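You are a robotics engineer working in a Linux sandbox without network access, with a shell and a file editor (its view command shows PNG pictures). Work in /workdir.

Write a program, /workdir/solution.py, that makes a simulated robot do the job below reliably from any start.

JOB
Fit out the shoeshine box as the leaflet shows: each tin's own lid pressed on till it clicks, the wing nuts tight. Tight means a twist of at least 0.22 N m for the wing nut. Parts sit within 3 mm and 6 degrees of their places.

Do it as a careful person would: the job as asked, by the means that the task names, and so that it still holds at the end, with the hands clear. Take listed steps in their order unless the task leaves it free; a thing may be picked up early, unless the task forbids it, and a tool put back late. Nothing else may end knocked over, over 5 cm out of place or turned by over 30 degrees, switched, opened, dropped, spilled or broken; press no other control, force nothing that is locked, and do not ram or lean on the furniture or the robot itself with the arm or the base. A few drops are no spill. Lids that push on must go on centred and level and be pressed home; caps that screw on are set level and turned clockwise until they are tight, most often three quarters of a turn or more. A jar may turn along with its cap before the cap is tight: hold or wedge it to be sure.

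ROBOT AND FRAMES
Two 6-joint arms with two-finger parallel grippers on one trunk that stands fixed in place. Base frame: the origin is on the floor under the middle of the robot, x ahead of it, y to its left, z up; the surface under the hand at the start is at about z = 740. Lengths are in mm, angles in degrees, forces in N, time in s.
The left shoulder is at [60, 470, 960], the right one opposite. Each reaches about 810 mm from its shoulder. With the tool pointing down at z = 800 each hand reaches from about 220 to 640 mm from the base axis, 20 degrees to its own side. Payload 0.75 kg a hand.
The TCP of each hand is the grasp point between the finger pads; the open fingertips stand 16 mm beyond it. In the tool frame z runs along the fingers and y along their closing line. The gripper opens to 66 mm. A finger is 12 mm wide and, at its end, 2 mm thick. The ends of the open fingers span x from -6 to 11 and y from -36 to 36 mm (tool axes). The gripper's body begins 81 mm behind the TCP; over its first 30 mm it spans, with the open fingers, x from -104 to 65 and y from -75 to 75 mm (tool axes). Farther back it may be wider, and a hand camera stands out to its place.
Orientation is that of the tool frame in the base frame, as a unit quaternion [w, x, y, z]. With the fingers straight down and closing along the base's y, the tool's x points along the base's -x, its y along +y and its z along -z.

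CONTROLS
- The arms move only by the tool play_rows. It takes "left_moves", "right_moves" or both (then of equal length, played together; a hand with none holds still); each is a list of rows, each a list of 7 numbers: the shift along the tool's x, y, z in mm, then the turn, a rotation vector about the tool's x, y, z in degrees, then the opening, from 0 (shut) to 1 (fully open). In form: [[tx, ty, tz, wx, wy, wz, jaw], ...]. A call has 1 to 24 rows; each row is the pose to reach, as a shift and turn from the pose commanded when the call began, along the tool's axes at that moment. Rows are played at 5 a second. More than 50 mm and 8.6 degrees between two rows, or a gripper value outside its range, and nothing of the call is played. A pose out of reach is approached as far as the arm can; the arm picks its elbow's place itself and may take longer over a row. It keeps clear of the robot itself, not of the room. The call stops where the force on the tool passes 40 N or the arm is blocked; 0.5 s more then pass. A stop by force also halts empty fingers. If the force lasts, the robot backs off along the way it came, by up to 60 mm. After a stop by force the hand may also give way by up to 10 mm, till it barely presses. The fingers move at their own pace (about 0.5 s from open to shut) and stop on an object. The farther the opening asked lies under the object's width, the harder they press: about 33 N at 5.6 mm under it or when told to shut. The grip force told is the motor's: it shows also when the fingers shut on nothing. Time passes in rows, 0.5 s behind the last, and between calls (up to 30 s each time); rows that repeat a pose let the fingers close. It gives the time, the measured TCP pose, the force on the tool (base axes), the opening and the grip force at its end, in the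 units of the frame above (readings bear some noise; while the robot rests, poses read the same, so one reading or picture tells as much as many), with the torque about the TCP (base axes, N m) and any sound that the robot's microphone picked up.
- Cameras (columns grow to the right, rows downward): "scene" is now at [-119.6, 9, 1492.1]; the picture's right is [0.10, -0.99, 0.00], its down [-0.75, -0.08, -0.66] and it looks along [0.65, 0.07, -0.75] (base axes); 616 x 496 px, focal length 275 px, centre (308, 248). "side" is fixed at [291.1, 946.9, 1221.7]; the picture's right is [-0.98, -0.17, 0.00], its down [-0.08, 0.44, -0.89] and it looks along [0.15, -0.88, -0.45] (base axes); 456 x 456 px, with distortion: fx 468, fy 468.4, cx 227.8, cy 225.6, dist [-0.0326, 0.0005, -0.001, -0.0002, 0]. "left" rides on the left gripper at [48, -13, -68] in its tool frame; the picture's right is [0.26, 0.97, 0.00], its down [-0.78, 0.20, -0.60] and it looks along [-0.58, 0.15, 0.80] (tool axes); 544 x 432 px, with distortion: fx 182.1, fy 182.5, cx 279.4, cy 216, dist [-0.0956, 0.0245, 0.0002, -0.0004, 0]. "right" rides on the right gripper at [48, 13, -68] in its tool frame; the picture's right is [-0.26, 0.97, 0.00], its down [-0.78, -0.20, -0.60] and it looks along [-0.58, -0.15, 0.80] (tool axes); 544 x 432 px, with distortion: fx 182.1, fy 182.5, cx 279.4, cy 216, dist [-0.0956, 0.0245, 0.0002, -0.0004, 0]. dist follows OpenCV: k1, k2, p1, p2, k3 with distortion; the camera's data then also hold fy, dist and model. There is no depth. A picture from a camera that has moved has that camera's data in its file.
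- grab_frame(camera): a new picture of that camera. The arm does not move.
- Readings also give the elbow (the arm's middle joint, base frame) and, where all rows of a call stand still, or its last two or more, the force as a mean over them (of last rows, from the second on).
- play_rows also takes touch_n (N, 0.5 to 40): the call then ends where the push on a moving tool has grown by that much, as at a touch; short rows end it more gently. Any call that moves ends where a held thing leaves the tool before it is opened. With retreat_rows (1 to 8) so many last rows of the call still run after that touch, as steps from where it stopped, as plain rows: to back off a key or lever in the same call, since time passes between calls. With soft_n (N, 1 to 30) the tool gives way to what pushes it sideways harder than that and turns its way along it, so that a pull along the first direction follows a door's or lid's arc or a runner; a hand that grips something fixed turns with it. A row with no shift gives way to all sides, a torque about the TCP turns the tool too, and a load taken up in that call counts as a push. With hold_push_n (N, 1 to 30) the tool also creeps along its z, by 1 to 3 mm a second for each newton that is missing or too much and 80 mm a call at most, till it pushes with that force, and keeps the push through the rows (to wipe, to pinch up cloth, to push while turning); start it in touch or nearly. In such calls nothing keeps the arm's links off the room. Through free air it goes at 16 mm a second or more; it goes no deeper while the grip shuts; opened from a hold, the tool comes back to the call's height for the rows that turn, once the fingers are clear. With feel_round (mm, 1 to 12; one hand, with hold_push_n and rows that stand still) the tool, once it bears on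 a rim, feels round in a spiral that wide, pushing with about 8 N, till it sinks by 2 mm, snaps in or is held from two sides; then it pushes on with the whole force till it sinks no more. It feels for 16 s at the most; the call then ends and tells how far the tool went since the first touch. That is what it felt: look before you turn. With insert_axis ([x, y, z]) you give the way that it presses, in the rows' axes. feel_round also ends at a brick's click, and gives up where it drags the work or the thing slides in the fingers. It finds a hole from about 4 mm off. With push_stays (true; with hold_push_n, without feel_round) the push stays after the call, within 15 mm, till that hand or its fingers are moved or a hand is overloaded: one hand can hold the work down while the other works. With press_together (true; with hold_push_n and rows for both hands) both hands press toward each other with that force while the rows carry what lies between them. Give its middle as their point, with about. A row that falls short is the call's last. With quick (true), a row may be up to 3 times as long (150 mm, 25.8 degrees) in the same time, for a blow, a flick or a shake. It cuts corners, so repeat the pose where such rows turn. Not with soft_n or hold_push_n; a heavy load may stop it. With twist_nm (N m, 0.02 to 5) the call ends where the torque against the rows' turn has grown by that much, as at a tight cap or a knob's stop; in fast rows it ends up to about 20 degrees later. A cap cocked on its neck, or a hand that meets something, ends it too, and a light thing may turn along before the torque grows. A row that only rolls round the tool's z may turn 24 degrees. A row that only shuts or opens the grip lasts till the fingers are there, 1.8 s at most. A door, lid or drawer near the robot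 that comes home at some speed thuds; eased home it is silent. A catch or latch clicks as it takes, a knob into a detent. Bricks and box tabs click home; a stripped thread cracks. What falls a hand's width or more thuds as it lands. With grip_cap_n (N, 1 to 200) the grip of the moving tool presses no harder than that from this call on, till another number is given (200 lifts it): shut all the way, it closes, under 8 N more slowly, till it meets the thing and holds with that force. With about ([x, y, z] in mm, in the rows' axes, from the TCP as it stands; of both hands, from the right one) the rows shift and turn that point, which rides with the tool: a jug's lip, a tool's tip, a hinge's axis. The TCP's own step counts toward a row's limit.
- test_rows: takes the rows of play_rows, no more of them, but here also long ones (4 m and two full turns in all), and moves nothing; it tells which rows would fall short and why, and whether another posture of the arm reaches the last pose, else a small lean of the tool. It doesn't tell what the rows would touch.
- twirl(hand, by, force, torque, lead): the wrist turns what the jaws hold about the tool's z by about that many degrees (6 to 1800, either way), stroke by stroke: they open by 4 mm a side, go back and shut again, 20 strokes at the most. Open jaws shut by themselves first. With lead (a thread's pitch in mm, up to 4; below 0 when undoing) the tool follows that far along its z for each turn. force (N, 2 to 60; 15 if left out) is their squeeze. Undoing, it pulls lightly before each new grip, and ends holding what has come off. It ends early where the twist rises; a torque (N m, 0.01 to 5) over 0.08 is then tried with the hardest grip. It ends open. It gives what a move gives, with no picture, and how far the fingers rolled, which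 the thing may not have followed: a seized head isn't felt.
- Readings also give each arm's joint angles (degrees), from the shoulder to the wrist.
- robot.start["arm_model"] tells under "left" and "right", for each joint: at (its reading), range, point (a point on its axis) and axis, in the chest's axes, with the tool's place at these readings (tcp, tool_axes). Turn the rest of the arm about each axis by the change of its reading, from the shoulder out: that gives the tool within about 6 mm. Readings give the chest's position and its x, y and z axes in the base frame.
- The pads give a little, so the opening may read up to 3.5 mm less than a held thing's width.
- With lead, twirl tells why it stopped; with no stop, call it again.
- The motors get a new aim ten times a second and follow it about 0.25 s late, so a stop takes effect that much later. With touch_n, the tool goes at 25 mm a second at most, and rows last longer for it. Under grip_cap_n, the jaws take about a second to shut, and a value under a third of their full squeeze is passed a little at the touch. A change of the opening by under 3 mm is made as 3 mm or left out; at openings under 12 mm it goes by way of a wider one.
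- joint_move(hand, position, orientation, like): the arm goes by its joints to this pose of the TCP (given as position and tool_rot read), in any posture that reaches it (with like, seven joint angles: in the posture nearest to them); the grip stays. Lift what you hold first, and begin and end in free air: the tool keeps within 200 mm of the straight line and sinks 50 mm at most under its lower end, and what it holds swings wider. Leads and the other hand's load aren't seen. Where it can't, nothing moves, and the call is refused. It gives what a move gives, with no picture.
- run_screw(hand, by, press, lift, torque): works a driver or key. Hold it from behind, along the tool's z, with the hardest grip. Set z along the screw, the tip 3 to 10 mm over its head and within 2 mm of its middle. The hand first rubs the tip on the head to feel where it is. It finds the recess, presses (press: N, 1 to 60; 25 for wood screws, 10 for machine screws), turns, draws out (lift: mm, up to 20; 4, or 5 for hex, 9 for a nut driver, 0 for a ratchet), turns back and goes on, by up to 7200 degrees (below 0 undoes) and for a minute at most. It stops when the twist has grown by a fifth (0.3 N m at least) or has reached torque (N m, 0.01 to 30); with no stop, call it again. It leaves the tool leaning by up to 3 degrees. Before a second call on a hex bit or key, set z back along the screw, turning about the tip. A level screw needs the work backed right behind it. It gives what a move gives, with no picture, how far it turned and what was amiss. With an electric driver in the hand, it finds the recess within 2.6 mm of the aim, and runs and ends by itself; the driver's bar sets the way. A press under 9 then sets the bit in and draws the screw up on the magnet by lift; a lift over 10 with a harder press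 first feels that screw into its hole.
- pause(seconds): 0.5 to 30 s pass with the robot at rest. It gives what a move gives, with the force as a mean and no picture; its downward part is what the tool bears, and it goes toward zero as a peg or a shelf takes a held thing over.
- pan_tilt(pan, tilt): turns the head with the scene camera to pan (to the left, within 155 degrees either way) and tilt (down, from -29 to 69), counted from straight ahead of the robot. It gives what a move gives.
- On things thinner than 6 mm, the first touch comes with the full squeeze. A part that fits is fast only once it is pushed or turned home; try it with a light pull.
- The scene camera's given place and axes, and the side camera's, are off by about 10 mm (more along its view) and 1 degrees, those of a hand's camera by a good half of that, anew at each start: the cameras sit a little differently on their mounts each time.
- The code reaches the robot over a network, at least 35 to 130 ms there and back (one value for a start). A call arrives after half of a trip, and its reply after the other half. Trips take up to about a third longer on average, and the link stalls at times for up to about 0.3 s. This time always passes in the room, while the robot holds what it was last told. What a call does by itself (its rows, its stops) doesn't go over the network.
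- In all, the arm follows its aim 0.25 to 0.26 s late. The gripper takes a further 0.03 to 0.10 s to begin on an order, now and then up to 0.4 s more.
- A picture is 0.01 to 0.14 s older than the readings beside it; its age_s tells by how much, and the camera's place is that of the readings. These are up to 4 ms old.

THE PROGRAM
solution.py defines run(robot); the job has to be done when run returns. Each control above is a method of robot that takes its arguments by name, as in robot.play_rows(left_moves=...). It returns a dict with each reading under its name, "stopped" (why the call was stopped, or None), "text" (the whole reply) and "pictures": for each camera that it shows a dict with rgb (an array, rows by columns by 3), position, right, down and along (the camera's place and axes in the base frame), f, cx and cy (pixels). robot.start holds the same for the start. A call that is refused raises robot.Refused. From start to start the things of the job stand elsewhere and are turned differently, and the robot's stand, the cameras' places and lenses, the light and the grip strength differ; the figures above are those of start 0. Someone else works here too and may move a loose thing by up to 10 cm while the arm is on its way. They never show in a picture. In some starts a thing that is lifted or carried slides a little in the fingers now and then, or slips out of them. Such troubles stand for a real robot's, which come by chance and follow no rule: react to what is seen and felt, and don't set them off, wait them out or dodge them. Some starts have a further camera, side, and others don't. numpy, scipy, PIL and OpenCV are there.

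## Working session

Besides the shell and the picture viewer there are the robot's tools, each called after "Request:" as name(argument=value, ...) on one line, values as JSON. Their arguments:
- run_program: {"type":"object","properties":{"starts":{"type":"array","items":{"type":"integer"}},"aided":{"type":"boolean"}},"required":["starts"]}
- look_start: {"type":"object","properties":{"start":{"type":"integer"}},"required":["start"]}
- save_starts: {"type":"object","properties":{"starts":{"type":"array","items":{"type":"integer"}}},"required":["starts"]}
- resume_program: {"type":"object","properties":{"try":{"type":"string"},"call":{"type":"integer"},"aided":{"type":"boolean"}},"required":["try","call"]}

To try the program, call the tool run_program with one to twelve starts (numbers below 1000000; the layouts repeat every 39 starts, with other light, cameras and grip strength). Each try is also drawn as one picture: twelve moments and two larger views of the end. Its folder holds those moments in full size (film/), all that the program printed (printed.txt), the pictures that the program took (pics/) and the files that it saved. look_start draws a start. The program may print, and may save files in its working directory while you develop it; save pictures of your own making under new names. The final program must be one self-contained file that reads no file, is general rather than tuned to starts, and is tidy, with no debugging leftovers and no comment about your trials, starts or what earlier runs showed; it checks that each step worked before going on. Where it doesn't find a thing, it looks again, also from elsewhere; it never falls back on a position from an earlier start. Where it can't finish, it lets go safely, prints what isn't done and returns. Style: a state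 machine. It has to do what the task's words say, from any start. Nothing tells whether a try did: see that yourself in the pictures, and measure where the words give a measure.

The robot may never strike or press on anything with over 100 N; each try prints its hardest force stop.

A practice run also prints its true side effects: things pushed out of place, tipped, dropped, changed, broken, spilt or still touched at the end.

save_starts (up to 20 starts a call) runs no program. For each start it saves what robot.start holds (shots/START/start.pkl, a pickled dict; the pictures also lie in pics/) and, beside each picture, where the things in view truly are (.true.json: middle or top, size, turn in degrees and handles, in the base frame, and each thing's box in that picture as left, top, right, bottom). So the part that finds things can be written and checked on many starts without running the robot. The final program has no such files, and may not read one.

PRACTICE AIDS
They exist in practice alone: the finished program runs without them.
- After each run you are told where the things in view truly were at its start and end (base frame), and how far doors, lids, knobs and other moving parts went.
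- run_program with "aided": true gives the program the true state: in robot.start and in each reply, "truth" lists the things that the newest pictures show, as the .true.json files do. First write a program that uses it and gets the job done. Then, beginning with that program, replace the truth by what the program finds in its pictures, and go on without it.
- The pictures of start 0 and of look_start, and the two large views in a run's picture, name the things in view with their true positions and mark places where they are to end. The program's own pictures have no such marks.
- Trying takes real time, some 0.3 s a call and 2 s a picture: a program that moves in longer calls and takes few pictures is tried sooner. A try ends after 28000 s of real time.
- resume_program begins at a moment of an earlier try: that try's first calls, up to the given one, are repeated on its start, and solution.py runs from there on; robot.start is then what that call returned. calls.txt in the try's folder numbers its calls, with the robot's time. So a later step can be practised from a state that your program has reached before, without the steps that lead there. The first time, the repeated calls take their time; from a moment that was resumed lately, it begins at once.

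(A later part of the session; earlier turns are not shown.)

```bash
cd /workdir && cat src/e_cell.py
```

```text
# ---------------------------------------------------------------- the arms, the things and looking at them

FULL_OPENING = 66.0
PINCH = vec(2.4, 0, 14)
FLAT = 0.02
EDGE_ON = (2, 0, 4, 0, 3, 0)
USUAL_SCORE = {"table": 0.84, "box": 0.8, "bar": 0.9, "rest": 0.85, "pad": 0.8, "long": 0.82, "short": 0.82,
               "rack": 0.64, "tin": 0.68, "lid": 0.76, "bottle": 0.82, "dauber": 0.78, "nut": 0.7}


class Thing:
    """A thing's pose: on the table, in a hand or in the box, whichever is its parent."""

    def __init__(self, cell, name, kind, colour=None):
        self.filter, self.name, self.kind, self.colour = cell.filter, name, kind, colour
        self.shape, self.parent, self.local, self.last, self.seated = SHAPES[kind], None, None, None, False
        self.part = self.filter.enrol(self, np.zeros(6))

    def correct(self, change):
        if self.local is not None:
            self.local = self.local @ step(change)

    def put(self, parent, local, *deviations):
        self.parent, self.local = parent, local
        self.filter.fade(self.part, 0.0)
        self.loosen(*deviations)

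    def loosen(self, *deviations):
        self.filter.cov[self.part, self.part] += self.spread(*deviations)

    def spread(self, *deviations):
        """The covariance of a motion about the pinch that holds it, along the table if it has fallen, else in its own axes."""
        axes = np.eye(4)
        if isinstance(self.parent, Arm):
            axes = inv(self.local) @ pose(PINCH)
        elif self.fallen:
            axes = pose(self.shape.middle, self.T[:3, :3].T)
        return adjoint(axes) @ variances(*deviations) @ adjoint(axes).T

    def hand_to(self, parent, *deviations):
        """Let the thing, as it lies, go along with another parent from now on."""
        self.put(parent, inv(parent.T) @ self.T if parent else self.T, *deviations)

    def lose(self):
        """Give up its pose, and keep in mind where it was last."""
        self.last, self.parent, self.local, self.seated = self.T, None, None, False

    @contextlib.contextmanager
    def imagined(self, parent, local):
        """Let the thing be elsewhere for the sake of a plan."""
        real = self.parent, self.local
        self.parent, self.local = parent, local
        try:
            yield
        finally:
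            self.parent, self.local = real

    @property
    def known(self):
        return self.local is not None and (self.parent is None or self.parent.known)

    @property
    def lost(self):
        return self.local is None and self.last is not None

    @property
    def fallen(self):
        return not self.parent and tilt_of(self.local) > 40

    @property
    def doubts(self):
        """How far it may have moved since it was last seen: as a rule, and after a knock or a slip."""
        if isinstance(self.parent, Arm):
            return [(0.5, 0.2, 0.5, 0.3, 1.0, 0.3), (3, 0.5, 4, 1, 7, 1)]
        if self.parent:
            return [(0.2, 0.2, 0.2, 0.1, 0.1, 0.1)]
        if self.kind == "pad":
            return [(0.3, 0.3, 0.5, 1, 0.5, 0.3), (5, 5, 3, 8, 3, 4)]
        yaw = 0 if self.kind in ROUND_KINDS and not self.fallen else min(15, 400 / self.shape.radius)
        return [(0.3, 0.3, 0, 0, 0, min(yaw, 0.1)), (6, 6, 0, 0, 0, yaw)] + [(22, 22, 0, 0, 0, 6)] * (self.kind == "box")

    @property
    def T(self):
        return self.parent.T @ self.local if self.parent else self.local

    @property
    def middle(self):
        return at(self.T, self.shape.middle)

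    def summit(self, offset=(0, 0, 0)):
        """The point of its top that lies over its middle, or beside that by offset."""
        eye, back = self.middle + offset + 200 * EZ, inv(self.T)
        return eye - EZ * min(200.0, self.shape.depths(at(back, eye), -back[None, :3, 2], 0.0)[0])

    def frame(self):
        return (self.parent.frame() if self.parent else self.filter.origin()).then(self.local, self.part)


class Mount:
    """Where a camera truly sits in the frame that carries it."""

    def __init__(self, cell, local, *deviations):
        self.filter, self.nominal, self.deviations = cell.filter, local, deviations
        self.local, self.part = local, cell.filter.enrol(self, *deviations)

    def correct(self, change):
        self.local = self.local @ step(change)

    def forget(self):
        self.local = self.nominal
        self.filter.fade(self.part, 0.0)
        self.filter.loosen(self.part, *self.deviations)


class Arm:
    """One arm: the errors of its readings, the slack of its joints, and its moves."""

    OFFSETS = vec(0.8, 0.6, 0.7, 2.2, 1.9, 2.8)
    DRIFT = vec(0.05, 0.08, 0.08, 0.15, 0.15, 0.15)
    JITTER = vec(0.08, 0.09, 0.12, 0.2, 0.15, 0.2)
    STIFFNESS = vec(80, 270, 227, 40, 110, 9)
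    known = True

    def __init__(self, cell, hand):
        self.cell, self.hand, self.filter = cell, hand, cell.filter
        start = cell.robot.start
        self.take_readings(start)
        self.opening, self.grasp = FULL_OPENING, None
        self.slack, self.doubt = self.dead_band(self.q)[0], np.ones(6)
        self.offsets, self.drift = np.zeros(6), np.zeros(6)
        self.part = self.filter.enrol(self, self.OFFSETS, self.DRIFT)
        self.base = Mount(cell, pose(SHOULDER[hand]), (6, 3, 2, 0.3, 0.3, 0.01))
        self.camera_read, self.pictures = inv(self.read) @ View(start["pictures"][hand]).read, 1
        self.camera = Mount(cell, self.camera_read, (3.5, 3.5, 5.5, 0.4, 0.4, 0.4))

    def forget(self):
        self.offsets, self.drift = np.zeros(6), np.zeros(6)
        self.filter.fade(self.part, 0.0)
        self.filter.loosen(self.part, self.OFFSETS, self.DRIFT)
        self.base.forget()
        self.camera.forget()

    def take_readings(self, reply):
        w, x, y, z = reply[self.hand + "_tool_rot"]
        self.locate(pose(reply[self.hand + "_position"], Rotation.from_quat([x, y, z, w]).as_matrix()))
        self.width = reply[self.hand + "_gripper_width"]
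        self.force = vec(*reply[self.hand + "_wrist_force"])
        self.twist = float(self.read[:3, 2] @ reply[self.hand + "_wrist_torque"])

    def take_camera_place(self, place):
        """A picture tells the camera's place, and with it the tool's, once more."""
        self.pictures += 1
        self.camera_read = blend(self.camera_read, inv(self.read) @ place, 1 / self.pictures)
        before = self.q
        self.locate(blend(self.read, place @ inv(self.camera_read), 0.5))
        self.slack += before - self.q

    def locate(self, read):
        self.read, self.q = read, joints_for(self.hand, read)

    def correct(self, change):
        self.offsets, self.drift = self.offsets + change[:6], self.drift + change[6:]

    def tool_at(self, q):
        """The tool's true pose when the joints read q."""
        return self.base.local @ pose(-SHOULDER[self.hand]) @ forward(self.hand, q + self.offsets + self.drift)

    @property
    def T(self):
        return self.tool_at(self.q)

    @property
    def held(self):
        return next((thing for thing in self.cell.things if thing.known and thing.parent is self), None)

    def frame(self, q=None):
        q = (self.q if q is None else q) + self.offsets + self.drift
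        tool, slopes = forward(self.hand, q), jacobian(self.hand, q)
        frame = self.filter.origin().then(self.base.local, self.base.part).then(pose(-SHOULDER[self.hand]) @ tool)
        frame.slope[:, self.part] += np.tile(np.vstack([tool[:3, :3].T @ slopes[:3], tool[:3, :3].T @ slopes[3:]]), 2)
        return frame

    def camera_frame(self, q):
        return self.frame(q).then(self.camera.local, self.camera.part)

    def joints(self, T):
        """The readings at which the tool truly has the pose T; None where the arm can't get there."""
        q = joints_for(self.hand, pose(SHOULDER[self.hand]) @ inv(self.base.local) @ T)
        if q is None:
            return None
        q = q - self.offsets - self.drift
        return q if (q > JOINT_LOW).all() and (q < JOINT_HIGH).all() else None

    def bodies(self, q=None, opening=None):
        """The shapes of fingers, hand, forearm and upper arm with their poses."""
        q = self.q if q is None else q
        tool, points = self.tool_at(q), arm_chain(self.hand, q + self.offsets)[1]
        opening = self.width if opening is None else opening
        return [(fingers_shape(round(max(opening, 0))), tool), (HAND_SHAPE, tool),
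                (FOREARM_SHAPE, pointing(points[2], points[3])), (UPPER_ARM_SHAPE, pointing(points[1], points[2]))]

    def dead_band(self, q):
        """How far each joint's aim lies beyond it at rest: the middle of that range and half its width."""
        tool = forward(self.hand, q)
        reach = norm((at(tool, (0, 0, -100)) - SHOULDER[self.hand])[:2]) / 100
        return vec(0, -0.2 * reach, -0.3, 0, -0.08, 0), vec(0.13, 0.16 * reach, 0.35, 0.12, 0.17, 0.12)

    def rows(self, path, opening):
        """Rows that take the joints along path: each joint is led by its slack, the way it has to go."""
        begin = inv(forward(self.hand, self.q + self.slack))
        middle, half = self.dead_band(self.q)
        here, slack, heading, rows = self.q.copy(), np.clip(self.slack, middle - half, middle + half), np.zeros(6), []
        for q, jaw in zip(path, np.broadcast_to(opening, len(path))):
            moving = np.abs(q - here) > 0.025
            middle, half = self.dead_band(q)
            heading[moving] = np.sign(q - here)[moving]
            slack[moving], here[moving] = (middle + heading * half)[moving], q[moving]
            rows.append(np.r_[unstep(begin @ forward(self.hand, here + slack)), jaw / FULL_OPENING].tolist())
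        return rows, here + slack, heading

    def arrived(self, reply, aim=None, heading=None, free=False):
        """Take in the readings after a move. One through free air shows where the joints' aim really lies."""
        before = self.q
        self.take_readings(reply)
        went, (middle, half) = self.q - before, self.dead_band(self.q)
        if aim is None:
            self.slack, self.doubt = middle, np.ones(6)
        else:
            self.slack, self.doubt = aim - self.q, self.doubt + (0.02 * norm(went)) ** 2 + 0.0005
        if free:
            moved = (went * heading > 0.06) | (np.abs(went) > 1.5)
            likely = np.where(moved, middle + heading * half, np.clip(self.slack, middle - half, middle + half))
            gain = self.doubt / (self.doubt + self.JITTER ** 2)
            self.slack += gain * (likely - self.slack)
            self.doubt *= 1 - gain * moved
        keep = math.exp(-norm(went) / 40 - 0.01)
        drift = slice(self.part.start + 6, self.part.stop)
        self.drift *= keep
        self.filter.fade(drift, keep)
        self.filter.loosen(drift, self.DRIFT * math.sqrt(1 - keep ** 2))

    def follow(self, path, opening=None, free=True, **options):
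        return self.cell.play({self: (path, self.opening if opening is None else opening)}, free, **options)

    def line(self, T, pace=20.0, start=None):
        """Joint readings along the straight way to T, about pace mm apart; None where it leaves the reach."""
        start = self.T if start is None else start
        way, twist = T[:3, 3] - start[:3, 3], rotvec(start[:3, :3].T @ T[:3, :3])
        count = max(1, math.ceil(norm(way) / pace), math.ceil(norm(twist) / min(5.5, pace)))
        path = [self.joints(pose(start[:3, 3] + way * share, start[:3, :3] @ turn(twist * share)))
                for share in np.arange(1, count + 1) / count]
        return None if any(q is None for q in path) else path

    def go(self, T, pace=20.0, opening=None, free=True, **options):
        path = self.line(T, pace)
        if path is None:
            raise Trouble(f"the {self.hand} arm can't reach there")
        return self.follow(path, opening, free, **options)

    def settle(self, T, within=0.4):
        """Move to T and correct what the soft joints leave over."""
        for _ in range(5):
            off = self.T[:3, 3] - T[:3, 3]
            if norm(off[:2]) < within and abs(off[2]) < 1 + within and norm(rotvec(inv(T) @ self.T)) < 0.7 * within:
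                return
            self.go(T, 4)

    def roll(self, angle, pace, axis=EZ, **options):
        """Turn the tool about an axis of its own; clockwise, seen along the fingers, counts up."""
        shares = np.linspace(0, 1, 1 + math.ceil(abs(angle) / pace))[1:]
        rows = [[0, 0, 0, *(axis * angle * share).tolist(), self.opening / FULL_OPENING] for share in shares]
        aim = self.q + self.slack + vec(0, 0, 0, 0, 0, SIDE[self.hand] * angle)
        reply = self.cell.robot.play_rows(**{self.hand + "_moves": rows}, **options)
        self.arrived(reply, None if reply["stopped"] or "about" in options else aim)
        return reply

    def bearing(self, q, force):
        """The joints' aim at which the tool, held back at the readings q, presses with this force."""
        return q + np.degrees(jacobian(self.hand, q)[:3].T @ force * 0.18 / math.pi / self.STIFFNESS)

    def grip(self, *openings):
        """Stand still, without pushing, while the fingers go to these openings in turn."""
        return self.follow([self.q] * len(openings), openings, False)


def pointing(start, end):
    z = unit(end - start)
    x = unit(np.cross(z, EY + 0.01 * EX))
    return pose(start, np.column_stack([x, np.cross(z, x), z]))


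class Trouble(Exception):
    """A step did not go as planned."""


class Cell:
    """The robot and everything that is known about the things before it."""

    def __init__(self, robot):
        self.robot, self.filter = robot, Filter()
        self.arms = {hand: Arm(self, hand) for hand in SIDE}
        self.head = Mount(self, np.eye(4), (7, 7, 15, 0.9, 0.9, 0.9))
        self.things, self.sounds = [], []

    def add(self, name, kind, colour=None):
        self.things.append(Thing(self, name, kind, colour))
        return self.things[-1]

    def forget(self):
        """Give up all that was learnt about the cameras, the arms and the things."""
        self.head.forget()
        for arm in self.arms.values():
            arm.forget()
        for thing in self.things:
            thing.local = None

    def first(self, kind):
        return next(thing for thing in self.things if thing.kind == kind)

    def other(self, arm):
        return next(other for other in self.arms.values() if other is not arm)

    def play(self, moves, free=True, **options):
        """Play equally long paths on one or both arms; moves maps an arm to its path and opening."""
        length = len(next(iter(moves.values()))[0])
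        for first in range(0, length, 24):
            plans = {arm: arm.rows(path[first:first + 24], opening) for arm, (path, opening) in moves.items()}
            reply = self.robot.play_rows(**{arm.hand + "_moves": plan[0] for arm, plan in plans.items()}, **options)
            self.sounds += [reply["heard"]] if reply.get("heard") else []
            for arm, (_, aim, heading) in plans.items():
                arm.opening = float(np.ravel(moves[arm][1])[-1])
                if reply["stopped"] or "hold_push_n" in options:
                    arm.arrived(reply)
                else:
                    arm.arrived(reply, aim, heading, free)
            if reply["stopped"]:
                break
        return reply

    def picture(self, arm=None):
        """A new picture from a hand's camera or the head's, with a function that gives the camera's frame."""
        name = arm.hand if arm else "scene"
        view = View(self.robot.grab_frame(camera=name)["pictures"][name])
        view.arm = arm
        if arm:
            arm.take_camera_place(view.read)
            view.frame = functools.partial(arm.camera_frame, arm.q)
        else:
            view.frame = lambda: self.filter.origin().then(view.read).then(self.head.local, self.head.part)
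        view.postures = {other: (other.q, other.width) for other in self.arms.values()}
        return view

    def screens(self, view, but=()):
        """All that may hide something in a view, in the camera's frame."""
        back, found = inv(view.frame().T), []
        for arm, posture in view.postures.items():
            bodies = [(shape, back @ T, 0.7 if arm is view.arm else 6.0) for shape, T in arm.bodies(*posture)]
            found += bodies[:1] if arm is view.arm else bodies
        found.append((TRUNK_SHAPE, back, 3.0))
        found += [(DECK_SHAPE, back @ t.T, 0.3) for t in self.things if t.kind == "box" and t.known and t not in but]
        return found + [(t.shape, back @ t.T, 0.3) for t in self.things if t.known and t not in but]

    def measure(self, view, thing, take=True, doubts=(np.zeros(6),)):
        """Fit a thing in a view, allowing that it moved by one of the doubts, and take the fit in if it is good.

        Gives the fit, or None if too little of the thing shows.
        """
        frame, usual = thing.frame().seen_from(view.frame()), USUAL_SCORE.get(thing.kind, 0.75)
        best, screens = None, self.screens(view, [thing])
        for doubt in doubts:
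            fit = fit_shape(view, thing.shape, frame.T, self.filter.spread(frame) + thing.spread(doubt), screens, usual)
            if fit and fit.amount >= 5 and (best is None or fit.score > best.score + 0.07):
                best, fit.doubt, fit.good = fit, doubt, fit.score > 0.78 * usual
            if best and best.score > 0.95 * usual:
                break
        if take and best and best.good:
            self.take_in(view, thing, best)
        return best

    def take_in(self, view, thing, fit):
        floor = variances([0.08 + norm(at(fit.T, thing.shape.middle)) / 1500] * 3, [0.06] * 3)
        if thing.kind in DIVIDERS and view.arm and thing.parent is view.arm:
            floor += variances(EDGE_ON)
        thing.loosen(fit.doubt)
        self.filter.observe(lambda: thing.frame().seen_from(view.frame()), fit, floor)

    def measure_fingers(self, view):
        """Find the camera's place on its mount from the fingers in its picture."""
        def predict():
            return view.arm.frame().seen_from(view.frame())
        frame = predict()
        fit = fit_shape(view, finger_edges(view.arm.width), frame.T, self.filter.spread(frame), good=0.78)
        if fit and fit.score > 0.66:
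            self.filter.observe(predict, fit, variances([0.35] * 3, [0.15] * 3))
        return fit

    def look(self, arm, *things):
        """Follow some things up in a new picture. Gives the view and those of the things that show well."""
        view = self.picture(arm)
        return view, [t for t in things if (fit := self.measure(view, t, doubts=t.doubts)) and fit.good]
```

```bash
cd /workdir && cat src/g_find.py
```

```text
# ---------------------------------------------------------------- keeping track of the things

SURVEY = (((310, 420, 1000), -5, 5, 0), ((470, 370, 1000), -10, 30, 0),
          ((420, 170, 1000), -40, 25, 35), ((330, 90, 960), -55, 12, -15))
LANDMARKS = ("box", "bar", "leaflet")
RACK_SLOTS = [flat(0, y, 6) for y in (42, 0, -42)]
LEAST_VOTE = {"leaflet": 0.0, "long": 0.0, "short": 0.0, "bottle": 0.1, "tin": 0.08, "lid": 0.08}
LEAST_SCORE = {"nut": 0.42, "lid": 0.48}
LEDGES = TABLE_Z + vec(0, DECK_Z, 29, 46)
LYING, PROPPED = (3, 3, 0.7, 2, 2, 5), (5, 5, 5, 10, 10, 10)


def vantages(arm, variety=0.0):
    """Poses from which a hand sees its half of the table."""
    s = -SIDE[arm.hand]
    return [pose(vec(x, s * y, z) + variety * RANDOM.uniform(-40, 40, 3) * vec(1, 1.5, 0.5),
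                 leaning(s * heading + variety * RANDOM.uniform(-20, 20), lean) @ rz(-s * roll))
            for (x, y, z), heading, lean, roll in SURVEY]


class Finder:
    """Looks for things by their colours, and makes sure of them by their edges."""

    def __init__(self, cell):
        self.cell, self.table, self.ghosts = cell, cell.add("table", "table"), []

    def room_for(self, thing, near=None):
        """A test of where a thing may stand: on the table, in no other thing, and close to near if given."""
        others = [t for t in self.cell.things if t.known and t not in (thing, self.table) and not t.parent
                  and {t.kind, thing.kind} != {"pad", "rest"}]
        margin = 0.4 * skin_of(thing.kind, thing.colour).width

        def allowed(spots):
            on = at(inv(self.table.T if self.table.known else flat(580, 0, TABLE_Z)), spots)
            free = (abs(on[:, 1]) < TABLE_HALF[1] - 15) & (on[:, 0] > 5 - TABLE_HALF[0]) & (on[:, 0] < 190)
            for other in others:
                on = at(inv(other.T), spots)[:, :2]
                if other.kind in ROUND_KINDS:
                    free &= np.linalg.norm(on, axis=1) > other.shape.high[0] + margin
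                else:
                    free &= ((on < other.shape.low[:2] - margin) | (on > other.shape.high[:2] + margin)).any(1)
            for ghost in self.ghosts if thing.kind == "nut" else ():
                free &= np.linalg.norm(spots - ghost, axis=1) > 15
            return free if near is None else free & (np.linalg.norm(spots[:, :2] - near[:2], axis=1) < 170)
        return allowed

    def edge_score(self, thing, T, views, deviations):
        """How well a thing at about T would lie on the edges in some views. Nothing is taken in."""
        thing.put(None, T, *deviations)
        fits = [fit for fit in (self.cell.measure(view, thing, take=False) for view in views) if fit]
        thing.local = None
        amounts = [min(fit.amount, 80) for fit in fits]
        return (sum(fit.score * amount for fit, amount in zip(fits, amounts)) + 0.55 * 20) / (sum(amounts) + 20)

    def candidates(self, thing, sights, near):
        """Poses where a thing may be, with their votes."""
        skin, rack = skin_of(thing.kind, thing.colour), self.cell.first("rack")
        if thing.kind in DIVIDERS:
            dividers = [t for t in self.cell.things if t.kind in DIVIDERS and t.known]
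            slots = [rack.T @ slot for slot in RACK_SLOTS if rack.known]
            slots = [T for T in slots if all(norm((T - t.T)[:3, 3]) > 20 for t in dividers)]
            return [(poll(sights, skin, np.r_[T[:3, 3], yaw_of(T)][None])[0], T) for T in slots]
        found = seek(sights, skin, self.room_for(thing, near), [TABLE_Z + 5 * (thing.kind == "pad")])
        return [(vote, T @ flat(0, 0, 0, yaw)) for vote, T in found for yaw in (0, 180)[:1 + (thing.kind == "box")]]

    def find(self, things, sights, near=None):
        """Look for things that may be taken for one another, and share the places out among them."""
        views, places, rated = [sight.view for sight in sights], [], {}
        for looks, thing in {(t.kind, t.colour): t for t in things}.items():
            doubt = self.doubt(thing, len(views) == 1 and thing.kind in LANDMARKS)
            for vote, T in self.candidates(thing, sights, near):
                score = self.edge_score(thing, T, views, doubt)
                if vote > LEAST_VOTE.get(thing.kind, 0.15) and score > LEAST_SCORE.get(thing.kind, 0.52):
                    places += [T] * all(norm((T - place)[:2, 3]) > 30 for place in places)
                    key = looks, int(np.argmin([norm((T - place)[:2, 3]) for place in places]))
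                    rated[key] = max(rated.get(key, (0,)), (vote + 2 * score, T, doubt), key=lambda entry: entry[0])
        table = [[rated.get(((t.kind, t.colour), k), (0,)) for k in range(len(places))] for t in things]
        merits = np.array([[max(0, entry[0] - 1.0) for entry in row] for row in table])
        pairs = [pair for pair in zip(*linear_sum_assignment(merits, maximize=True)) if merits[pair]]
        for row, column in pairs:
            thing, (_, T, doubt) = things[row], table[row][column]
            thing.put(None, T, *doubt)
            for view in sorted(views, key=lambda view: norm((view.frame().T - T)[:3, 3])):
                self.cell.measure(view, thing)
            for sight in sights:
                sight.cover(thing.shape, inv(sight.eye) @ thing.T, 2.5)

    @staticmethod
    def doubt(thing, wide=False):
        """How far a thing may be from where its colours put it."""
        if thing.kind == "pad":
            return 6, 6, 5, 14, 5, 4
        shift, yaw = (20, 3) if wide else (3, 15) if thing.kind == "nut" else (3, 2)
        return shift, shift, FLAT, FLAT, FLAT, FLAT if thing.kind in ROUND_KINDS else yaw

    def sights(self, views):
        sights = [Sight(view, self.cell.screens(view)) for view in views]
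        return [sight for sight in sights if sight.usable]

    def find_all(self, things, views, near=None):
        """Look for those things that are not known, in this order; tins and lids are told apart together."""
        sights = self.sights(views) if not all(thing.known for thing in things) else []
        for thing in things if sights else []:
            kinds = ("tin", "lid") if thing.kind in ("tin", "lid") else (thing.kind,)
            for _ in range(2):
                if not thing.known:
                    self.find([t for t in things if t.kind in kinds and not t.known], sights, near)

    def take_bearings(self, views):
        """Find the large things, and by them the errors of cameras and arms, anew till all the views agree."""
        head, box, bar = views[0], self.cell.first("box"), self.cell.first("bar")
        for least in (0.93, 0.92, 0.9, 0.88, 0.85, 0.8, 0):
            self.cell.forget()
            self.find_all([box, bar], [head])
            if not box.known:
                continue
            for view in views[1:]:
                self.cell.measure_fingers(view)
            amounts = {view: len(seen_pieces(view, box.shape, inv(view.frame().T) @ box.T)[0]) for view in views[1:]}
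            self.follow_up(sorted(amounts, key=amounts.get, reverse=True), [box, bar])
            self.find_all([self.cell.first("leaflet")], [head])
            doubt = (14, 35, FLAT, FLAT, FLAT, 1)
            places = [flat(x, 0, TABLE_Z) for x in range(550, 720, 20)]
            self.table.put(None, max(places, key=lambda T: self.edge_score(self.table, T, views, doubt)), *doubt)
            self.follow_up(views, [self.table])
            if min(self.agreement([view for view in views if view.arm is arm], things)
                   for arm in (None, *self.cell.arms.values()) for things in ([box, bar], [self.table])) >= least:
                return

    def agreement(self, views, things):
        """How well some things lie on the edges in some views, as a share of what is usual."""
        fits = [(fit, USUAL_SCORE.get(t.kind, 0.75)) for view in views for t in things
                if t.known and (fit := self.cell.measure(view, t, take=False))]
        return (sum(fit.amount * fit.score / usual for fit, usual in fits) + 4) / (sum(fit.amount for fit, _ in fits) + 5)

    def rate(self, thing, parent, local, doubt, views):
        """How well a thing at about this pose agrees with some views together, and the pose at which it does."""
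        results = []
        for first in [view for view in views if view.arm][-3:]:
            with self.cell.filter.trial():
                thing.put(parent, local, *doubt)
                self.follow_up(sorted(views, key=lambda view: (view is not first, not view.arm)), [thing])
                results.append((self.agreement(views, [thing]), thing.local))
        return max(results, key=lambda result: result[0])

    def postures(self, thing, sights, near):
        """Poses (vote, pose, doubt) of a thing that may have fallen: on the table, or also on and against others near a point."""
        def close(spots):
            return np.linalg.norm(spots[:, :2] - near[:2], axis=1) < 190

        found = [(vote, T, self.doubt(thing)) for vote, T in self.candidates(thing, sights, None)]
        for rest in RESTS[thing.kind]:
            found += [entry + (LYING,) for entry in seek(sights, skin_of(thing.kind, thing.colour, rest), self.room_for(thing))]
        tilts = [(tilt, 90 * (thing.kind not in ROUND_KINDS)) for tilt in range(0, 181, 30)]
        for rest in [] if near is None else [UPRIGHT] + RESTS["nut"] if thing.kind == "nut" else tilts:
            skin, heights = skin_of(thing.kind, thing.colour, rest), np.r_[LEDGES, [near[2]] * (rest[0] == 0)]
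            found += [entry + (PROPPED,) for entry in seek(sights, skin, close, heights, 3)]
        return sorted(found, key=lambda entry: -entry[0])

    def locate(self, thing, views, near=None):
        """The pose, however a thing lies, that agrees best with the colours and edges in some views: (merit, pose, doubt)."""
        others = [t for t in self.cell.things if t.known and t is not self.table]
        best = (0.0, None, None)
        for vote, T, doubt in self.postures(thing, self.sights(views), near)[:12]:
            if vote > -0.1:
                score, T = self.rate(thing, None, T, doubt, views)
                sunk = min([gap_between(thing.shape, T, t.shape, t.T, 0) for t in others] + [at(T, thing.shape.points)[:, 2].min() - TABLE_Z])
                merit = score + min(vote, 0.5) / 2 - 0.06 * (doubt is PROPPED) + min(0, sunk + 3) / 20
                best = max(best, (merit, T, doubt), key=lambda entry: entry[0])
        return best

    def follow_up(self, views, things):
        """Take in how some things lie in some views; what does not fit at first may fit after the rest."""
        pairs = [(view, thing) for view in views for thing in things if thing.known]
        for _ in range(2):
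            pairs = [pair for pair in pairs if (fit := self.cell.measure(*pair)) and not fit.good]

    def confirm(self, thing, view):
        """Make sure of a standing thing that did not show well: look for it round its last place."""
        thing.lose()
        self.find_all([thing], [view], thing.last[:3, 3])
        if thing.known and not ((fit := self.cell.measure(view, thing, take=False)) and fit.good):
            thing.local = None
        return thing.known

    def refresh(self):
        """Look over the table from the head: notice what is no longer where it was, and find what has not been seen."""
        view, box = self.cell.picture(), self.cell.first("box")
        loose = [t for t in self.cell.things if t.known and not t.parent and t.kind in GRASPS and not t.fallen]
        sight = Sight(view, self.cell.screens(view, loose))
        fit = self.cell.measure(view, box, False, box.doubts) if box.known else None
        if fit and fit.good and norm(unstep(inv(box.T) @ view.frame().T @ fit.T) * vec(1, 1, 0, 0, 0, 3)) > 5:
            self.cell.measure(view, box, doubts=box.doubts[1:])
        elif not (fit and fit.good):
            box.local = None
        for thing in loose:
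            place = np.r_[thing.T[:3, 3], yaw_of(thing.T)][None]
            vote, share = sight.agreement(skin_of(thing.kind, thing.colour), place, 80)
            if share[0] > 0.4 and vote[0] < 0:
                fit = self.cell.measure(view, thing, take=False)
                if fit and not fit.good:
                    thing.lose()
        self.find_all([t for t in self.cell.things if t.local is None and not t.lost], [view])
```

```bash
cd /workdir && cat src/i_hands.py
```

```text
# ---------------------------------------------------------------- what the hands do

PARK = {hand: pose((250, -side * 520, 1080), DOWN) for hand, side in SIDE.items()}
ENTRY = {"long": 32, "short": 35, "tin": 7, "lid": 8, "bottle": 7, "dauber": 7, "bar": 28, "nut": 12, "pad": 12}
FEEL_PUSH = {"tin": 4, "bottle": 4, "bar": 6, "nut": 3, "pad": 6}
PECKS = [(0, 0)] * 3 + [(r * math.cos(2.4 * k), r * math.sin(2.4 * k)) for k, r in enumerate(np.linspace(0.6, 1.6, 10))]
LID_TOP, PRESS_FORCES, NUDGE_FORCE = 10.4, (8, 16, 24, 30, 36), 5.0
SEATED = (0.8, 0.8, 0.3, 0.3, 0.3, 0.3)
ASKEW = {"long": (1, 0.5, 3, 0.3, 2, 0.2), "short": (1, 0.5, 3, 0.3, 4, 0.3), "bar": (1, 1, 4, 3, 2, 0.5), "pad": (3, 3, 3, 4, 4, 2)}
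THIN_KINDS = DIVIDERS + ("nut",)
SURE_MERITS = (1.15, 1.05, 1.0, 0.95, 0.88)
THREAD_START, TIGHT, STEADY_FORCE = 6.0, 0.4, 12.0


class Hands:
    """The moves of the job. Each checks that it worked and raises Trouble if it did not."""

    def __init__(self, cell, planner, finder, layout):
        self.cell, self.planner, self.finder, self.layout = cell, planner, finder, layout
        self.box, self.bar, self.helper = cell.first("box"), cell.first("bar"), None

    def park(self, but=None):
        self.helper = None
        for arm in sorted(self.cell.arms.values(), key=lambda arm: -arm.T[2, 3]):
            if arm is not but and norm(unstep(inv(PARK[arm.hand]) @ arm.read)) > 40:
                self.planner.travel(arm, arm.tool_at(joints_for(arm.hand, PARK[arm.hand])))

    def retreat(self, arm, height=45):
        """Draw a hand up and away from whatever it touches."""
        ways = (lifted(arm.T, height), lifted(arm.T, height / 2), arm.T @ pose((0, 0, -height)))
        path = next(filter(None, (arm.line(T, 8) for T in ways)), None)
        if path:
            arm.follow(path)

    @staticmethod
    def holds(arm):
        return max(arm.grasp.width - 4, 1.2) < arm.width < arm.grasp.width + 2.5

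    def check_hold(self, arm):
        if not self.holds(arm):
            raise Trouble(f"the {arm.hand} hand has no proper hold")

    def clasp(self, plan, thing):
        """Shut the fingers on a thing; if they hold it, it goes along with them from now on."""
        arm = plan.arm
        arm.grasp, local = plan.grasp, inv(arm.T) @ thing.T @ plan.pick.twin
        closing = plan.grasp.width + (vec(8, 4, 0, -4) if thing.fallen else vec(0))
        arm.grip(*closing[closing > 12], SHUT)
        if self.holds(arm):
            thing.put(arm, local, 1, 1, 1.5, 2, 2, 1.5)
            thing.seated = False

    def near(self, thing):
        """The large things that help to place a hand near a thing."""
        return [t for t in (self.box, self.bar) if t is not thing and t.known and not isinstance(t.parent, Arm)
                and norm((t.T - thing.T)[:3, 3]) < 330]

    def watch(self, arm, thing):
        """Look at a thing at the box, with the other hand too if it helps; the box has to show where it is expected."""
        things = [self.box] + [self.bar] * (self.bar.seated and thing is not self.bar) + [thing]
        if not any([self.box in self.cell.look(eye, *things)[1] for eye in (arm, self.helper) if eye]):
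            if self.helper or not arm.held:
                raise Trouble("the box is not where it was")
            self.call_helper(arm, thing)
            self.watch(arm, thing)

    def call_helper(self, arm, thing):
        """Bring the idle hand to where it sees the held thing's foot from another side, and a divider by its face."""
        if not self.helper:
            foot = at(thing.T, (STUD_X * (thing is self.bar) * SIDE[arm.hand] * np.sign(thing.T[1, 0]), 0, 0))
            eyes = [at(arm.T, arm.camera.local[:3, 3])]
            if thing.kind in DIVIDERS:
                foot, eyes = thing.middle, [thing.middle + thing.T[:3, :3] @ ry(angle) @ EZ for angle in range(-90, 91, 20)]
            helper, T = self.planner.vantage(foot, eyes)
            self.planner.travel(helper, T, FULL_OPENING)
            self.helper = helper

    @staticmethod
    def above(thing, hold, height):
        """The tool's pose over a grasp, with its fingertips so high above the thing."""
        tool = thing.T @ hold
        return lifted(tool, at(thing.T, thing.shape.points)[:, 2].max() - at(tool, PINCH)[2] + height)

    def approach(self, plan, thing):
        """Bring the open hand over a thing and look at it. Tells whether the plan's grasp still fits."""
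        arm, hold, expected = plan.arm, plan.pick.twin @ plan.grasp.tool, thing.T
        self.planner.travel(arm, self.above(thing, hold, 28), plan.grasp.wide)
        view, shown = self.cell.look(arm, *self.near(thing), thing)
        if thing not in shown and not thing.parent and not self.finder.confirm(thing, view):
            raise Trouble(f"the {thing.name} is not where it was")
        q, obstacles = arm.joints(thing.T @ hold), self.planner.obstacles(arm, [thing])
        return (norm((thing.T - expected)[:3, 3]) < 20 and q is not None
                and self.planner.clearance(arm, q, plan.grasp.wide, obstacles, 1) > 0)

    def pick(self, plan, thing):
        arm, hold = plan.arm, plan.pick.twin @ plan.grasp.tool
        arm.go(self.above(thing, hold, 9), 10)
        self.cell.look(arm, thing)
        arm.settle(self.above(thing, hold, 8), 2.0)
        if thing.fallen and thing.kind in THIN_KINDS:
            arm.go(raised(thing.T @ hold, 6), 5)
            arm.settle(raised(thing.T @ hold, 6), 0.8)
            arm.go(raised(thing.T @ hold, -2.5), 1.5, free=False)
        else:
            arm.go(thing.T @ hold, 7)
            arm.settle(thing.T @ hold, 1.5)
        lift = ENTRY[thing.kind] + 15 if thing.parent else 30
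        self.clasp(plan, thing)
        self.check_hold(arm)
        arm.go(raised(arm.T, lift), 5)
        self.check_hold(arm)
        self.cell.look(arm, thing)

    def hand_over(self, plan, thing):
        """Let the other hand take the held thing over in the air."""
        giver, taker = thing.parent, plan.arm

        def tool(back):
            return thing.T @ plan.pick.twin @ plan.grasp.tool @ pose((0, 0, -back))

        self.park(but=giver)
        self.planner.travel(giver, plan.goal.T @ inv(thing.local))
        self.planner.travel(taker, tool(55), plan.grasp.wide)
        for back in (35, 20, 0):
            self.check_hold(giver)
            if not (self.cell.look(giver, thing)[1] + self.cell.look(taker, thing)[1]):
                raise Trouble(f"the {thing.name} does not show in the hand")
            taker.go(tool(back), 5)
        taker.settle(tool(0), 1.2)
        self.clasp(plan, thing)
        idle = self.cell.other(thing.parent)
        idle.grip(min(FULL_OPENING, idle.grasp.width + 10))
        idle.go(idle.T @ pose((0, 0, -55)), 5)
        self.park(but=thing.parent)
        self.check_hold(taker)
        self.cell.look(taker, thing)

    def stance_for(self, plan, thing):
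        """The stance at a plan's goal for the thing as it now lies in the hand."""
        grasp = plan.grasp._replace(tool=inv(thing.local))
        return self.planner.placing(plan.arm, thing, grasp, plan.goal, 40.0) or plan.place

    def let_go(self, plan, thing, parent):
        """Unload the arm, open the fingers as far as there is room, and draw them up."""
        arm, grasp = plan.arm, plan.grasp
        self.park(but=arm)
        obstacles = self.planner.obstacles(arm)
        openings = np.linspace(grasp.wide, grasp.loose, 5)
        arm.grip(SHUT)
        thing.hand_to(parent, 0.5, 0.5, 1, 1, 1, 0.5)
        arm.grip(next((o for o in openings if self.planner.clearance(arm, arm.q, o, obstacles, 2) > 1.5), grasp.loose))
        self.retreat(arm, 45)

    def set_down(self, plan, thing):
        """Stand the held thing on the table or on the bar."""
        arm = plan.arm
        place = plan.goal.T @ self.stance_for(plan, thing).twin
        self.planner.travel(arm, raised(place, 30) @ inv(thing.local))
        self.check_hold(arm)
        self.cell.look(arm, *self.near(thing), thing)
        arm.go(raised(place, 6) @ inv(thing.local), 6)
        self.cell.look(arm, thing)
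        arm.go(raised(place, -1.5) @ inv(thing.local), 2, free=False)
        self.check_hold(arm)
        self.let_go(plan, thing, None)
        thing.put(None, flat(*thing.T[:2, 3], place[2, 3], yaw_of(thing.T)), self.finder.doubt(thing))
        self.cell.look(arm, thing)

    def lay_down(self, arm):
        """Get rid of a held thing that can't be stood up: on a free spot if there is one, else where it is."""
        thing, tool = arm.held, self.planner.bedding(arm)
        if tool is not None:
            with contextlib.suppress(Trouble):
                self.planner.travel(arm, raised(tool, 30))
                self.cell.look(arm, *self.near(thing), thing)
                arm.go(raised(tool, 6), 6)
                arm.go(raised(tool, -1), 2, free=False)
                arm.grip(SHUT)
        thing.lose()
        arm.grip(arm.grasp.wide)
        self.retreat(arm, 80)

    def hover(self, plan, thing, seat):
        """Bring the held thing just over its seat in the box, looking at both as it comes nearer."""
        arm, entry = plan.arm, ENTRY[thing.kind]

        def aim(height, swing=0):
            return self.box.T @ raised(seat, height) @ flat(0, 0, 0, swing) @ inv(thing.local)

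        def room(swing):
            q = arm.joints(aim(entry + 24, swing))
            return -99 if q is None else self.planner.clearance(arm, q, arm.width, self.planner.obstacles(arm), 9, thing) - strain(q)

        swing = max((20, -20, 15, -15, 25, -25), key=room) if thing.kind == "long" else 0
        self.planner.travel(arm, aim(max(entry + 24, 45), swing))
        for height, swing in [(entry + 14, swing)] * bool(swing) + [(entry + 12, 0), (entry + 4, 0)]:
            self.check_hold(arm)
            self.watch(arm, thing)
            arm.go(aim(height, swing), 5)

    def height(self, thing, seat):
        return (inv(self.box.T @ seat) @ thing.T)[2, 3]

    def sink(self, plan, thing, seat, floor):
        """Lower the held thing into its seat down to floor: straight if it goes, else feeling or pecking for it."""
        arm, entry = plan.arm, ENTRY[thing.kind]
        for count, peck in enumerate(PECKS[:4] if thing.kind in FEEL_PUSH else PECKS):
            def aim(height):
                return self.box.T @ shifted(seat, (*peck, height)) @ inv(thing.local)
            if count or thing.kind == "dauber":
                with contextlib.suppress(Trouble):
                    self.call_helper(arm, thing)
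            self.watch(arm, thing)
            arm.settle(aim(max(entry + 2.5, floor)))
            if floor > entry - 3:
                return arm.go(aim(floor), 1.5, free=False)
            for stop in sorted({max(floor, entry - 4.5), floor}, reverse=True):
                arm.go(aim(stop), 1.5 if stop > entry - 8 else 3, free=False)
                if self.height(thing, seat) > stop + 2.5:
                    break
            if self.height(thing, seat) > floor + 2.5 and thing.kind in FEEL_PUSH:
                arm.follow([arm.q] * 2, hold_push_n=FEEL_PUSH[thing.kind], feel_round=3, insert_axis=(-arm.T[2, :3]).tolist())
            self.check_hold(arm)
            self.watch(arm, thing)
            if self.height(thing, seat) < floor + 3:
                return None
            arm.go(raised(arm.T, entry + 4 - self.height(thing, seat)), 3)
        raise Trouble(f"the {thing.name} does not go in")

    def sway_down(self, arm, divider, start, depth, across, along):
        """Lower the held divider from the pose start, while it sways along its slots and each of its ends across."""
        path = []
        for k in range(round(4 * depth)):
            one, other = across * math.sin(k / 1.9), across * math.cos(k / 1.9)
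            sway = flat(along * math.sin(k / 1.3), (one + other) / 2, -k / 4, math.degrees((one - other) / 2 / divider.shape.high[0]))
            path.append(arm.joints(start @ sway @ inv(divider.local)))
        if any(q is None for q in path):
            raise Trouble(f"the {arm.hand} arm can't reach there")
        arm.follow(path, free=False)
        self.check_hold(arm)
        self.watch(arm, divider)

    def slot_in(self, arm, divider, seat):
        """Get both ends of a divider into their slots, then a short one's notch over the long one, and push it home."""
        entry = ENTRY[divider.kind]
        with contextlib.suppress(Trouble):
            self.call_helper(arm, divider)
        for sway in (1.2, 1.8, 2.2):
            self.watch(arm, divider)
            arm.settle(self.box.T @ raised(seat, entry + 3) @ inv(divider.local), 0.7)
            self.watch(arm, divider)
            self.sway_down(arm, divider, self.box.T @ raised(seat, entry + 1), entry - 23, sway, 0.7 * sway)
            ends = at(inv(self.box.T) @ divider.T, corners(vec(-1, 1) * divider.shape.high[0], [0], [0]))
            if ends[:, 2].max() < WALL_Z - 1.5:
                break
            arm.go(raised(arm.T, entry + 8 - self.height(divider, seat)), 3)
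        else:
            raise Trouble(f"the {divider.name} does not go in")
        for sway in (0.8, 1.6):
            if divider.kind == "short" and self.height(divider, seat) > 15:
                arm.go(raised(arm.T, 21 - self.height(divider, seat)), 2, free=False)
                self.sway_down(arm, divider, divider.T, 11, 0, sway)
        arm.go(raised(arm.T, -1.5 - self.height(divider, seat)), 2, free=False)
        self.watch(arm, divider)
        if self.height(divider, seat) > 8:
            raise Trouble(f"the {divider.name} does not go home")

    def insert(self, plan, thing):
        stance = self.stance_for(plan, thing)
        seat = plan.goal.local @ stance.twin
        self.hover(plan, thing, seat)
        if thing.kind in DIVIDERS:
            self.slot_in(plan.arm, thing, seat)
        else:
            self.sink(plan, thing, seat, stance.drop)
        self.let_go(plan, thing, self.box)
        thing.put(self.box, seat, *SEATED)

    def look_at(self, point, views):
        """One more view of a point, from another side than these."""
        arm, T = self.planner.vantage(point, [view.frame().T[:3, 3] for view in views])
        self.park(but=arm)
        self.planner.travel(arm, T, FULL_OPENING)
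        return self.cell.look(arm, *[t for t in (self.box, self.bar) if t.known and (t is self.box or t.seated)])

    def trace(self, thing):
        """Find a thing that has slipped or been moved: look round its last place, from ever more sides till it is sure."""
        last, thing.last = thing.last[:3, 3], None
        self.park()
        views, point = [self.cell.picture()], np.r_[last[:2], TABLE_Z + 20]
        for sure in SURE_MERITS:
            views.append(self.look_at(point, views[1:])[0])
            merit, T, doubt = self.finder.locate(thing, views, last if len(views) > 2 else None)
            looked, point = point, at(T, thing.shape.middle) if merit > 0.75 else np.r_[last[:2], TABLE_Z + 20] + RANDOM.normal(0, 50, 3) * vec(1, 1, 0)
            if merit > sure and norm(point - looked) < 100:
                thing.put(None, T, *doubt)
                return self.finder.follow_up(views[::-1], [thing])
        self.finder.ghosts.append(last)
        raise Trouble(f"the {thing.name} is not to be seen")

    def verify(self, thing, seat):
        """Measure how a thing has come to lie in the box; from more sides, unless it plainly is in its seat."""
        thing.put(self.box, seat, *SEATED)
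        top = at(thing.T, EZ * thing.shape.high[2])
        arm = next((arm for arm in self.cell.arms.values() if norm(arm.T[:3, 3] - top) < 130), None)
        view, shown = self.cell.look(arm, self.box) if arm else self.look_at(top, [])
        if self.box not in shown:
            raise Trouble("the box is not where it was")
        views, doubt = [view], ASKEW.get(thing.kind, (4, 4, 2, 7, 7, 0))
        while True:
            seated = self.finder.rate(thing, self.box, seat, SEATED, views)[0]
            askew, local = self.finder.rate(thing, self.box, raised(seat, 3), doubt, views)
            askew -= (0.11 if len(views) == 1 else 0.05) + 0.25 * ((inv(seat) @ local)[2, 3] < -0.7)
            if seated > max(askew, 0.85) or len(views) == 3:
                break
            views.append(self.look_at(top, views)[0])
        if max(seated, askew) < 0.62:
            thing.lose()
            raise Trouble(f"the {thing.name} is not in its place")
        thing.put(self.box, seat if seated > askew else local, *SEATED)
        self.finder.follow_up(views, [thing])

    def touch(self, thing, point, busy=None):
        """Set the shut fingertips of the free hand that gets there best on a point of a thing. Gives that arm."""
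        stances = [(stance, arm) for arm in self.cell.arms.values()
                   if arm is not busy and (stance := self.planner.poke(arm, thing, point))]
        if not stances:
            raise Trouble(f"no fingertip gets at the {thing.name}")
        stance, arm = min(stances, key=lambda pair: pair[0].cost)
        ground = thing.parent or thing
        tool = inv(ground.T) @ stance.tool
        if not busy:
            self.park(but=arm)
        self.planner.travel(arm, raised(ground.T @ tool, 40), SHUT)
        self.cell.look(arm, ground)
        arm.go(raised(ground.T @ tool, 6), 7)
        arm.settle(raised(ground.T @ tool, 4), 1.2)
        arm.go(ground.T @ tool, 2, free=False)
        return arm

    def press(self, lid):
        """Press a lid straight down, harder and harder, till it clicks."""
        arm, known = self.touch(lid, at(lid.T, EZ * LID_TOP)), len(self.cell.sounds)
        touch = arm.q
        for force in PRESS_FORCES:
            stopped = arm.follow([arm.bearing(touch, -EZ * share * force) for share in (0.85, 1, 1)], free=False)["stopped"]
            if stopped or self.cell.sounds[known:]:
                break
        if not stopped:
            arm.follow([arm.bearing(touch, -EZ * share * force) for share in (0.6, 0.2)], free=False)
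        self.retreat(arm)

    def nudge(self, thing, way):
        """Draw a thing along way, with a fingertip pressed lightly on its top."""
        arm = self.touch(thing, thing.summit(unit(way) * 6 * (thing.kind in ("tin", "lid"))))
        path = [arm.q] * 2 + (arm.line(shifted(arm.T, way), max(1.5, norm(way) / 20)) or [])
        arm.follow([arm.bearing(q, -EZ * NUDGE_FORCE) for q in path], free=False)
        self.retreat(arm)

    def start_nut(self, plan, nut):
        """Set the held nut on its stud with the wrist wound back, and turn it under a light push."""
        arm = plan.arm
        seats = [plan.goal.local @ twin for twin in TWINS["tin"]]
        rolls = [(abs(SIDE[arm.hand] * q[5] + 155), k) for k, seat in enumerate(seats)
                 if (q := arm.joints(self.box.T @ seat @ inv(nut.local))) is not None]
        if not rolls:
            raise Trouble("the stud is out of reach")
        seat = seats[min(rolls)[1]]
        self.hover(plan, nut, seat)
        self.sink(plan, nut, seat, THREAD_START)
        self.park(but=arm)
        while SIDE[arm.hand] * arm.q[5] < 100:
            before = arm.q[5]
            reply = arm.roll(65, 6.5, -nut.local[:3, 2], about=nut.local[:3, 3].tolist(), hold_push_n=3, twist_nm=0.3)
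            if reply["stopped"] or abs(arm.q[5] - before) < 30:
                break
        self.check_hold(arm)
        height = self.height(nut, seat)
        self.let_go(plan, nut, self.box)
        nut.put(self.box, flat(*seat[:2, 3], seat[2, 3] + height, yaw_of(nut.local)), 0.3, 0.3, 1, 0.5, 0.5, 3)
        self.watch(arm, nut)

    def straddle(self, arm, nut):
        """The tool's pose with a finger on either side of a nut's hub, between its wings, the wrist wound back."""
        axis = flat(*nut.T[:3, 3], yaw_of(nut.T))
        tools = [axis @ pose((0, 0, 22), rz(yaw) @ DOWN) @ pose((-1, 0, 0)) for yaw in (-20, 160)]
        rolls = [(abs(SIDE[arm.hand] * q[5] + 60), k) for k, T in enumerate(tools) if (q := arm.joints(T)) is not None]
        if not rolls:
            raise Trouble("the stud is out of reach")
        return tools[min(rolls)[1]]

    def screw(self, nut):
        """Run a started nut down by its wings, half a turn a stroke, and tighten it."""
        arm = min(self.cell.arms.values(), key=lambda arm: reach(arm, nut.T[:3, 3]))
        self.planner.travel(arm, raised(self.straddle(arm, nut), 24), 50)
        idle = []
        for _ in range(16):
            self.watch(arm, nut)
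            tool = self.straddle(arm, nut)
            turn_back = SIDE[arm.hand] * (arm.joints(tool)[5] - arm.q[5])
            if abs(turn_back) > 20:
                arm.roll(turn_back, 20)
            arm.settle(tool, 0.8)
            arm.grip(20)
            begin = arm.q[5]
            reply = arm.roll(min(215, 160 - SIDE[arm.hand] * begin), 10, twist_nm=0.15)
            tight = bool(reply["stopped"]) and self.tighten(arm, float(np.median(idle or [0.12])))
            idle += [] if reply["stopped"] else [arm.twist]
            turned = SIDE[arm.hand] * (arm.q[5] - begin)
            nut.local = nut.local @ flat(0, 0, -turned / 430, min(0, 35 - turned))
            nut.loosen(0, 0, 0.3, 0, 0, 8)
            arm.roll(-8, 8)
            arm.grip(50)
            if self.helper:
                self.retreat(self.helper)
                self.park(but=arm)
            if tight:
                self.retreat(arm, 35)
                self.watch(arm, nut)
                return
            arm.roll(8 - turned, 20)
        raise Trouble("the nut does not tighten")

    def tighten(self, arm, idle):
        """Turn on in small steps till the twist is well above that of the wrist alone."""
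        twists = [abs(arm.twist) - abs(idle)]
        while len(twists) < 50 and SIDE[arm.hand] * arm.q[5] < 165:
            if np.mean(twists[-2:]) >= TIGHT:
                return True
            if not self.helper and sum(twist > 0.12 for twist in twists) > 15:
                self.steady(arm)
            arm.roll(1.0 if twists[-1] > 0.12 else 2.5, 5)
            twists.append(abs(arm.twist) - abs(idle))
        return False

    def steady(self, arm):
        """Keep the box from turning along with a nut: the other hand bears on the far end of the bar."""
        helper = self.touch(self.bar, self.bar.summit(self.bar.T[:3, 0] * 105 * SIDE[arm.hand] * np.sign(self.bar.T[1, 0])), arm)
        helper.follow([helper.bearing(helper.q, -EZ * STEADY_FORCE)] * 2, free=False)
        self.helper = helper

    def pinch_stud(self, arm, x, lean):
        def tool(height):
            return raised(self.layout.stud_tool(arm, self.box.T, x, lean), height)
        self.planner.travel(arm, tool(40), 30)
        self.cell.look(arm, self.box)
        arm.go(tool(22), 8)
        self.cell.look(arm, self.box)
        arm.go(tool(0), 6)
        arm.settle(tool(0), 1.0)
        arm.grasp = STUD_GRASP
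        arm.grip(SHUT)
        self.check_hold(arm)

    def haul(self, haul):
        """Take the box by its two studs and set it down at its new place."""
        (near, near_x), (far, far_x) = haul.near, haul.far
        leans = self.layout.stud_leans(near, near_x, haul.pull + self.layout.carry(haul.pull[-1], haul.goal))
        self.pinch_stud(near, near_x, leans[0])
        if len(haul.pull) > 1:
            near.follow(self.layout.stud_path(near, near_x, haul.pull, leans), free=False)
            self.box.put(None, haul.pull[-1], 4, 6, 3, 1, 1.5, 2)
            self.check_hold(near)
            self.cell.look(None, self.box)
            self.cell.look(near, self.box)
        poses = [self.box.T] + self.layout.carry(self.box.T, haul.goal)
        far_leans = self.layout.stud_leans(far, far_x, poses)
        self.pinch_stud(far, far_x, far_leans[0])
        leans = self.layout.stud_leans(near, near_x, poses, [leans[len(haul.pull) - 1]])
        self.cell.play({near: (self.layout.stud_path(near, near_x, poses, leans), SHUT),
                        far: (self.layout.stud_path(far, far_x, poses, far_leans), SHUT)}, False)
        self.box.put(None, haul.goal, 4, 4, FLAT, FLAT, FLAT, 1.5)
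        self.cell.play({arm: ([arm.q], 30) for arm in (near, far)}, False)
        for arm in (near, far):
            self.retreat(arm, 40)
            self.cell.look(arm, self.box)
```

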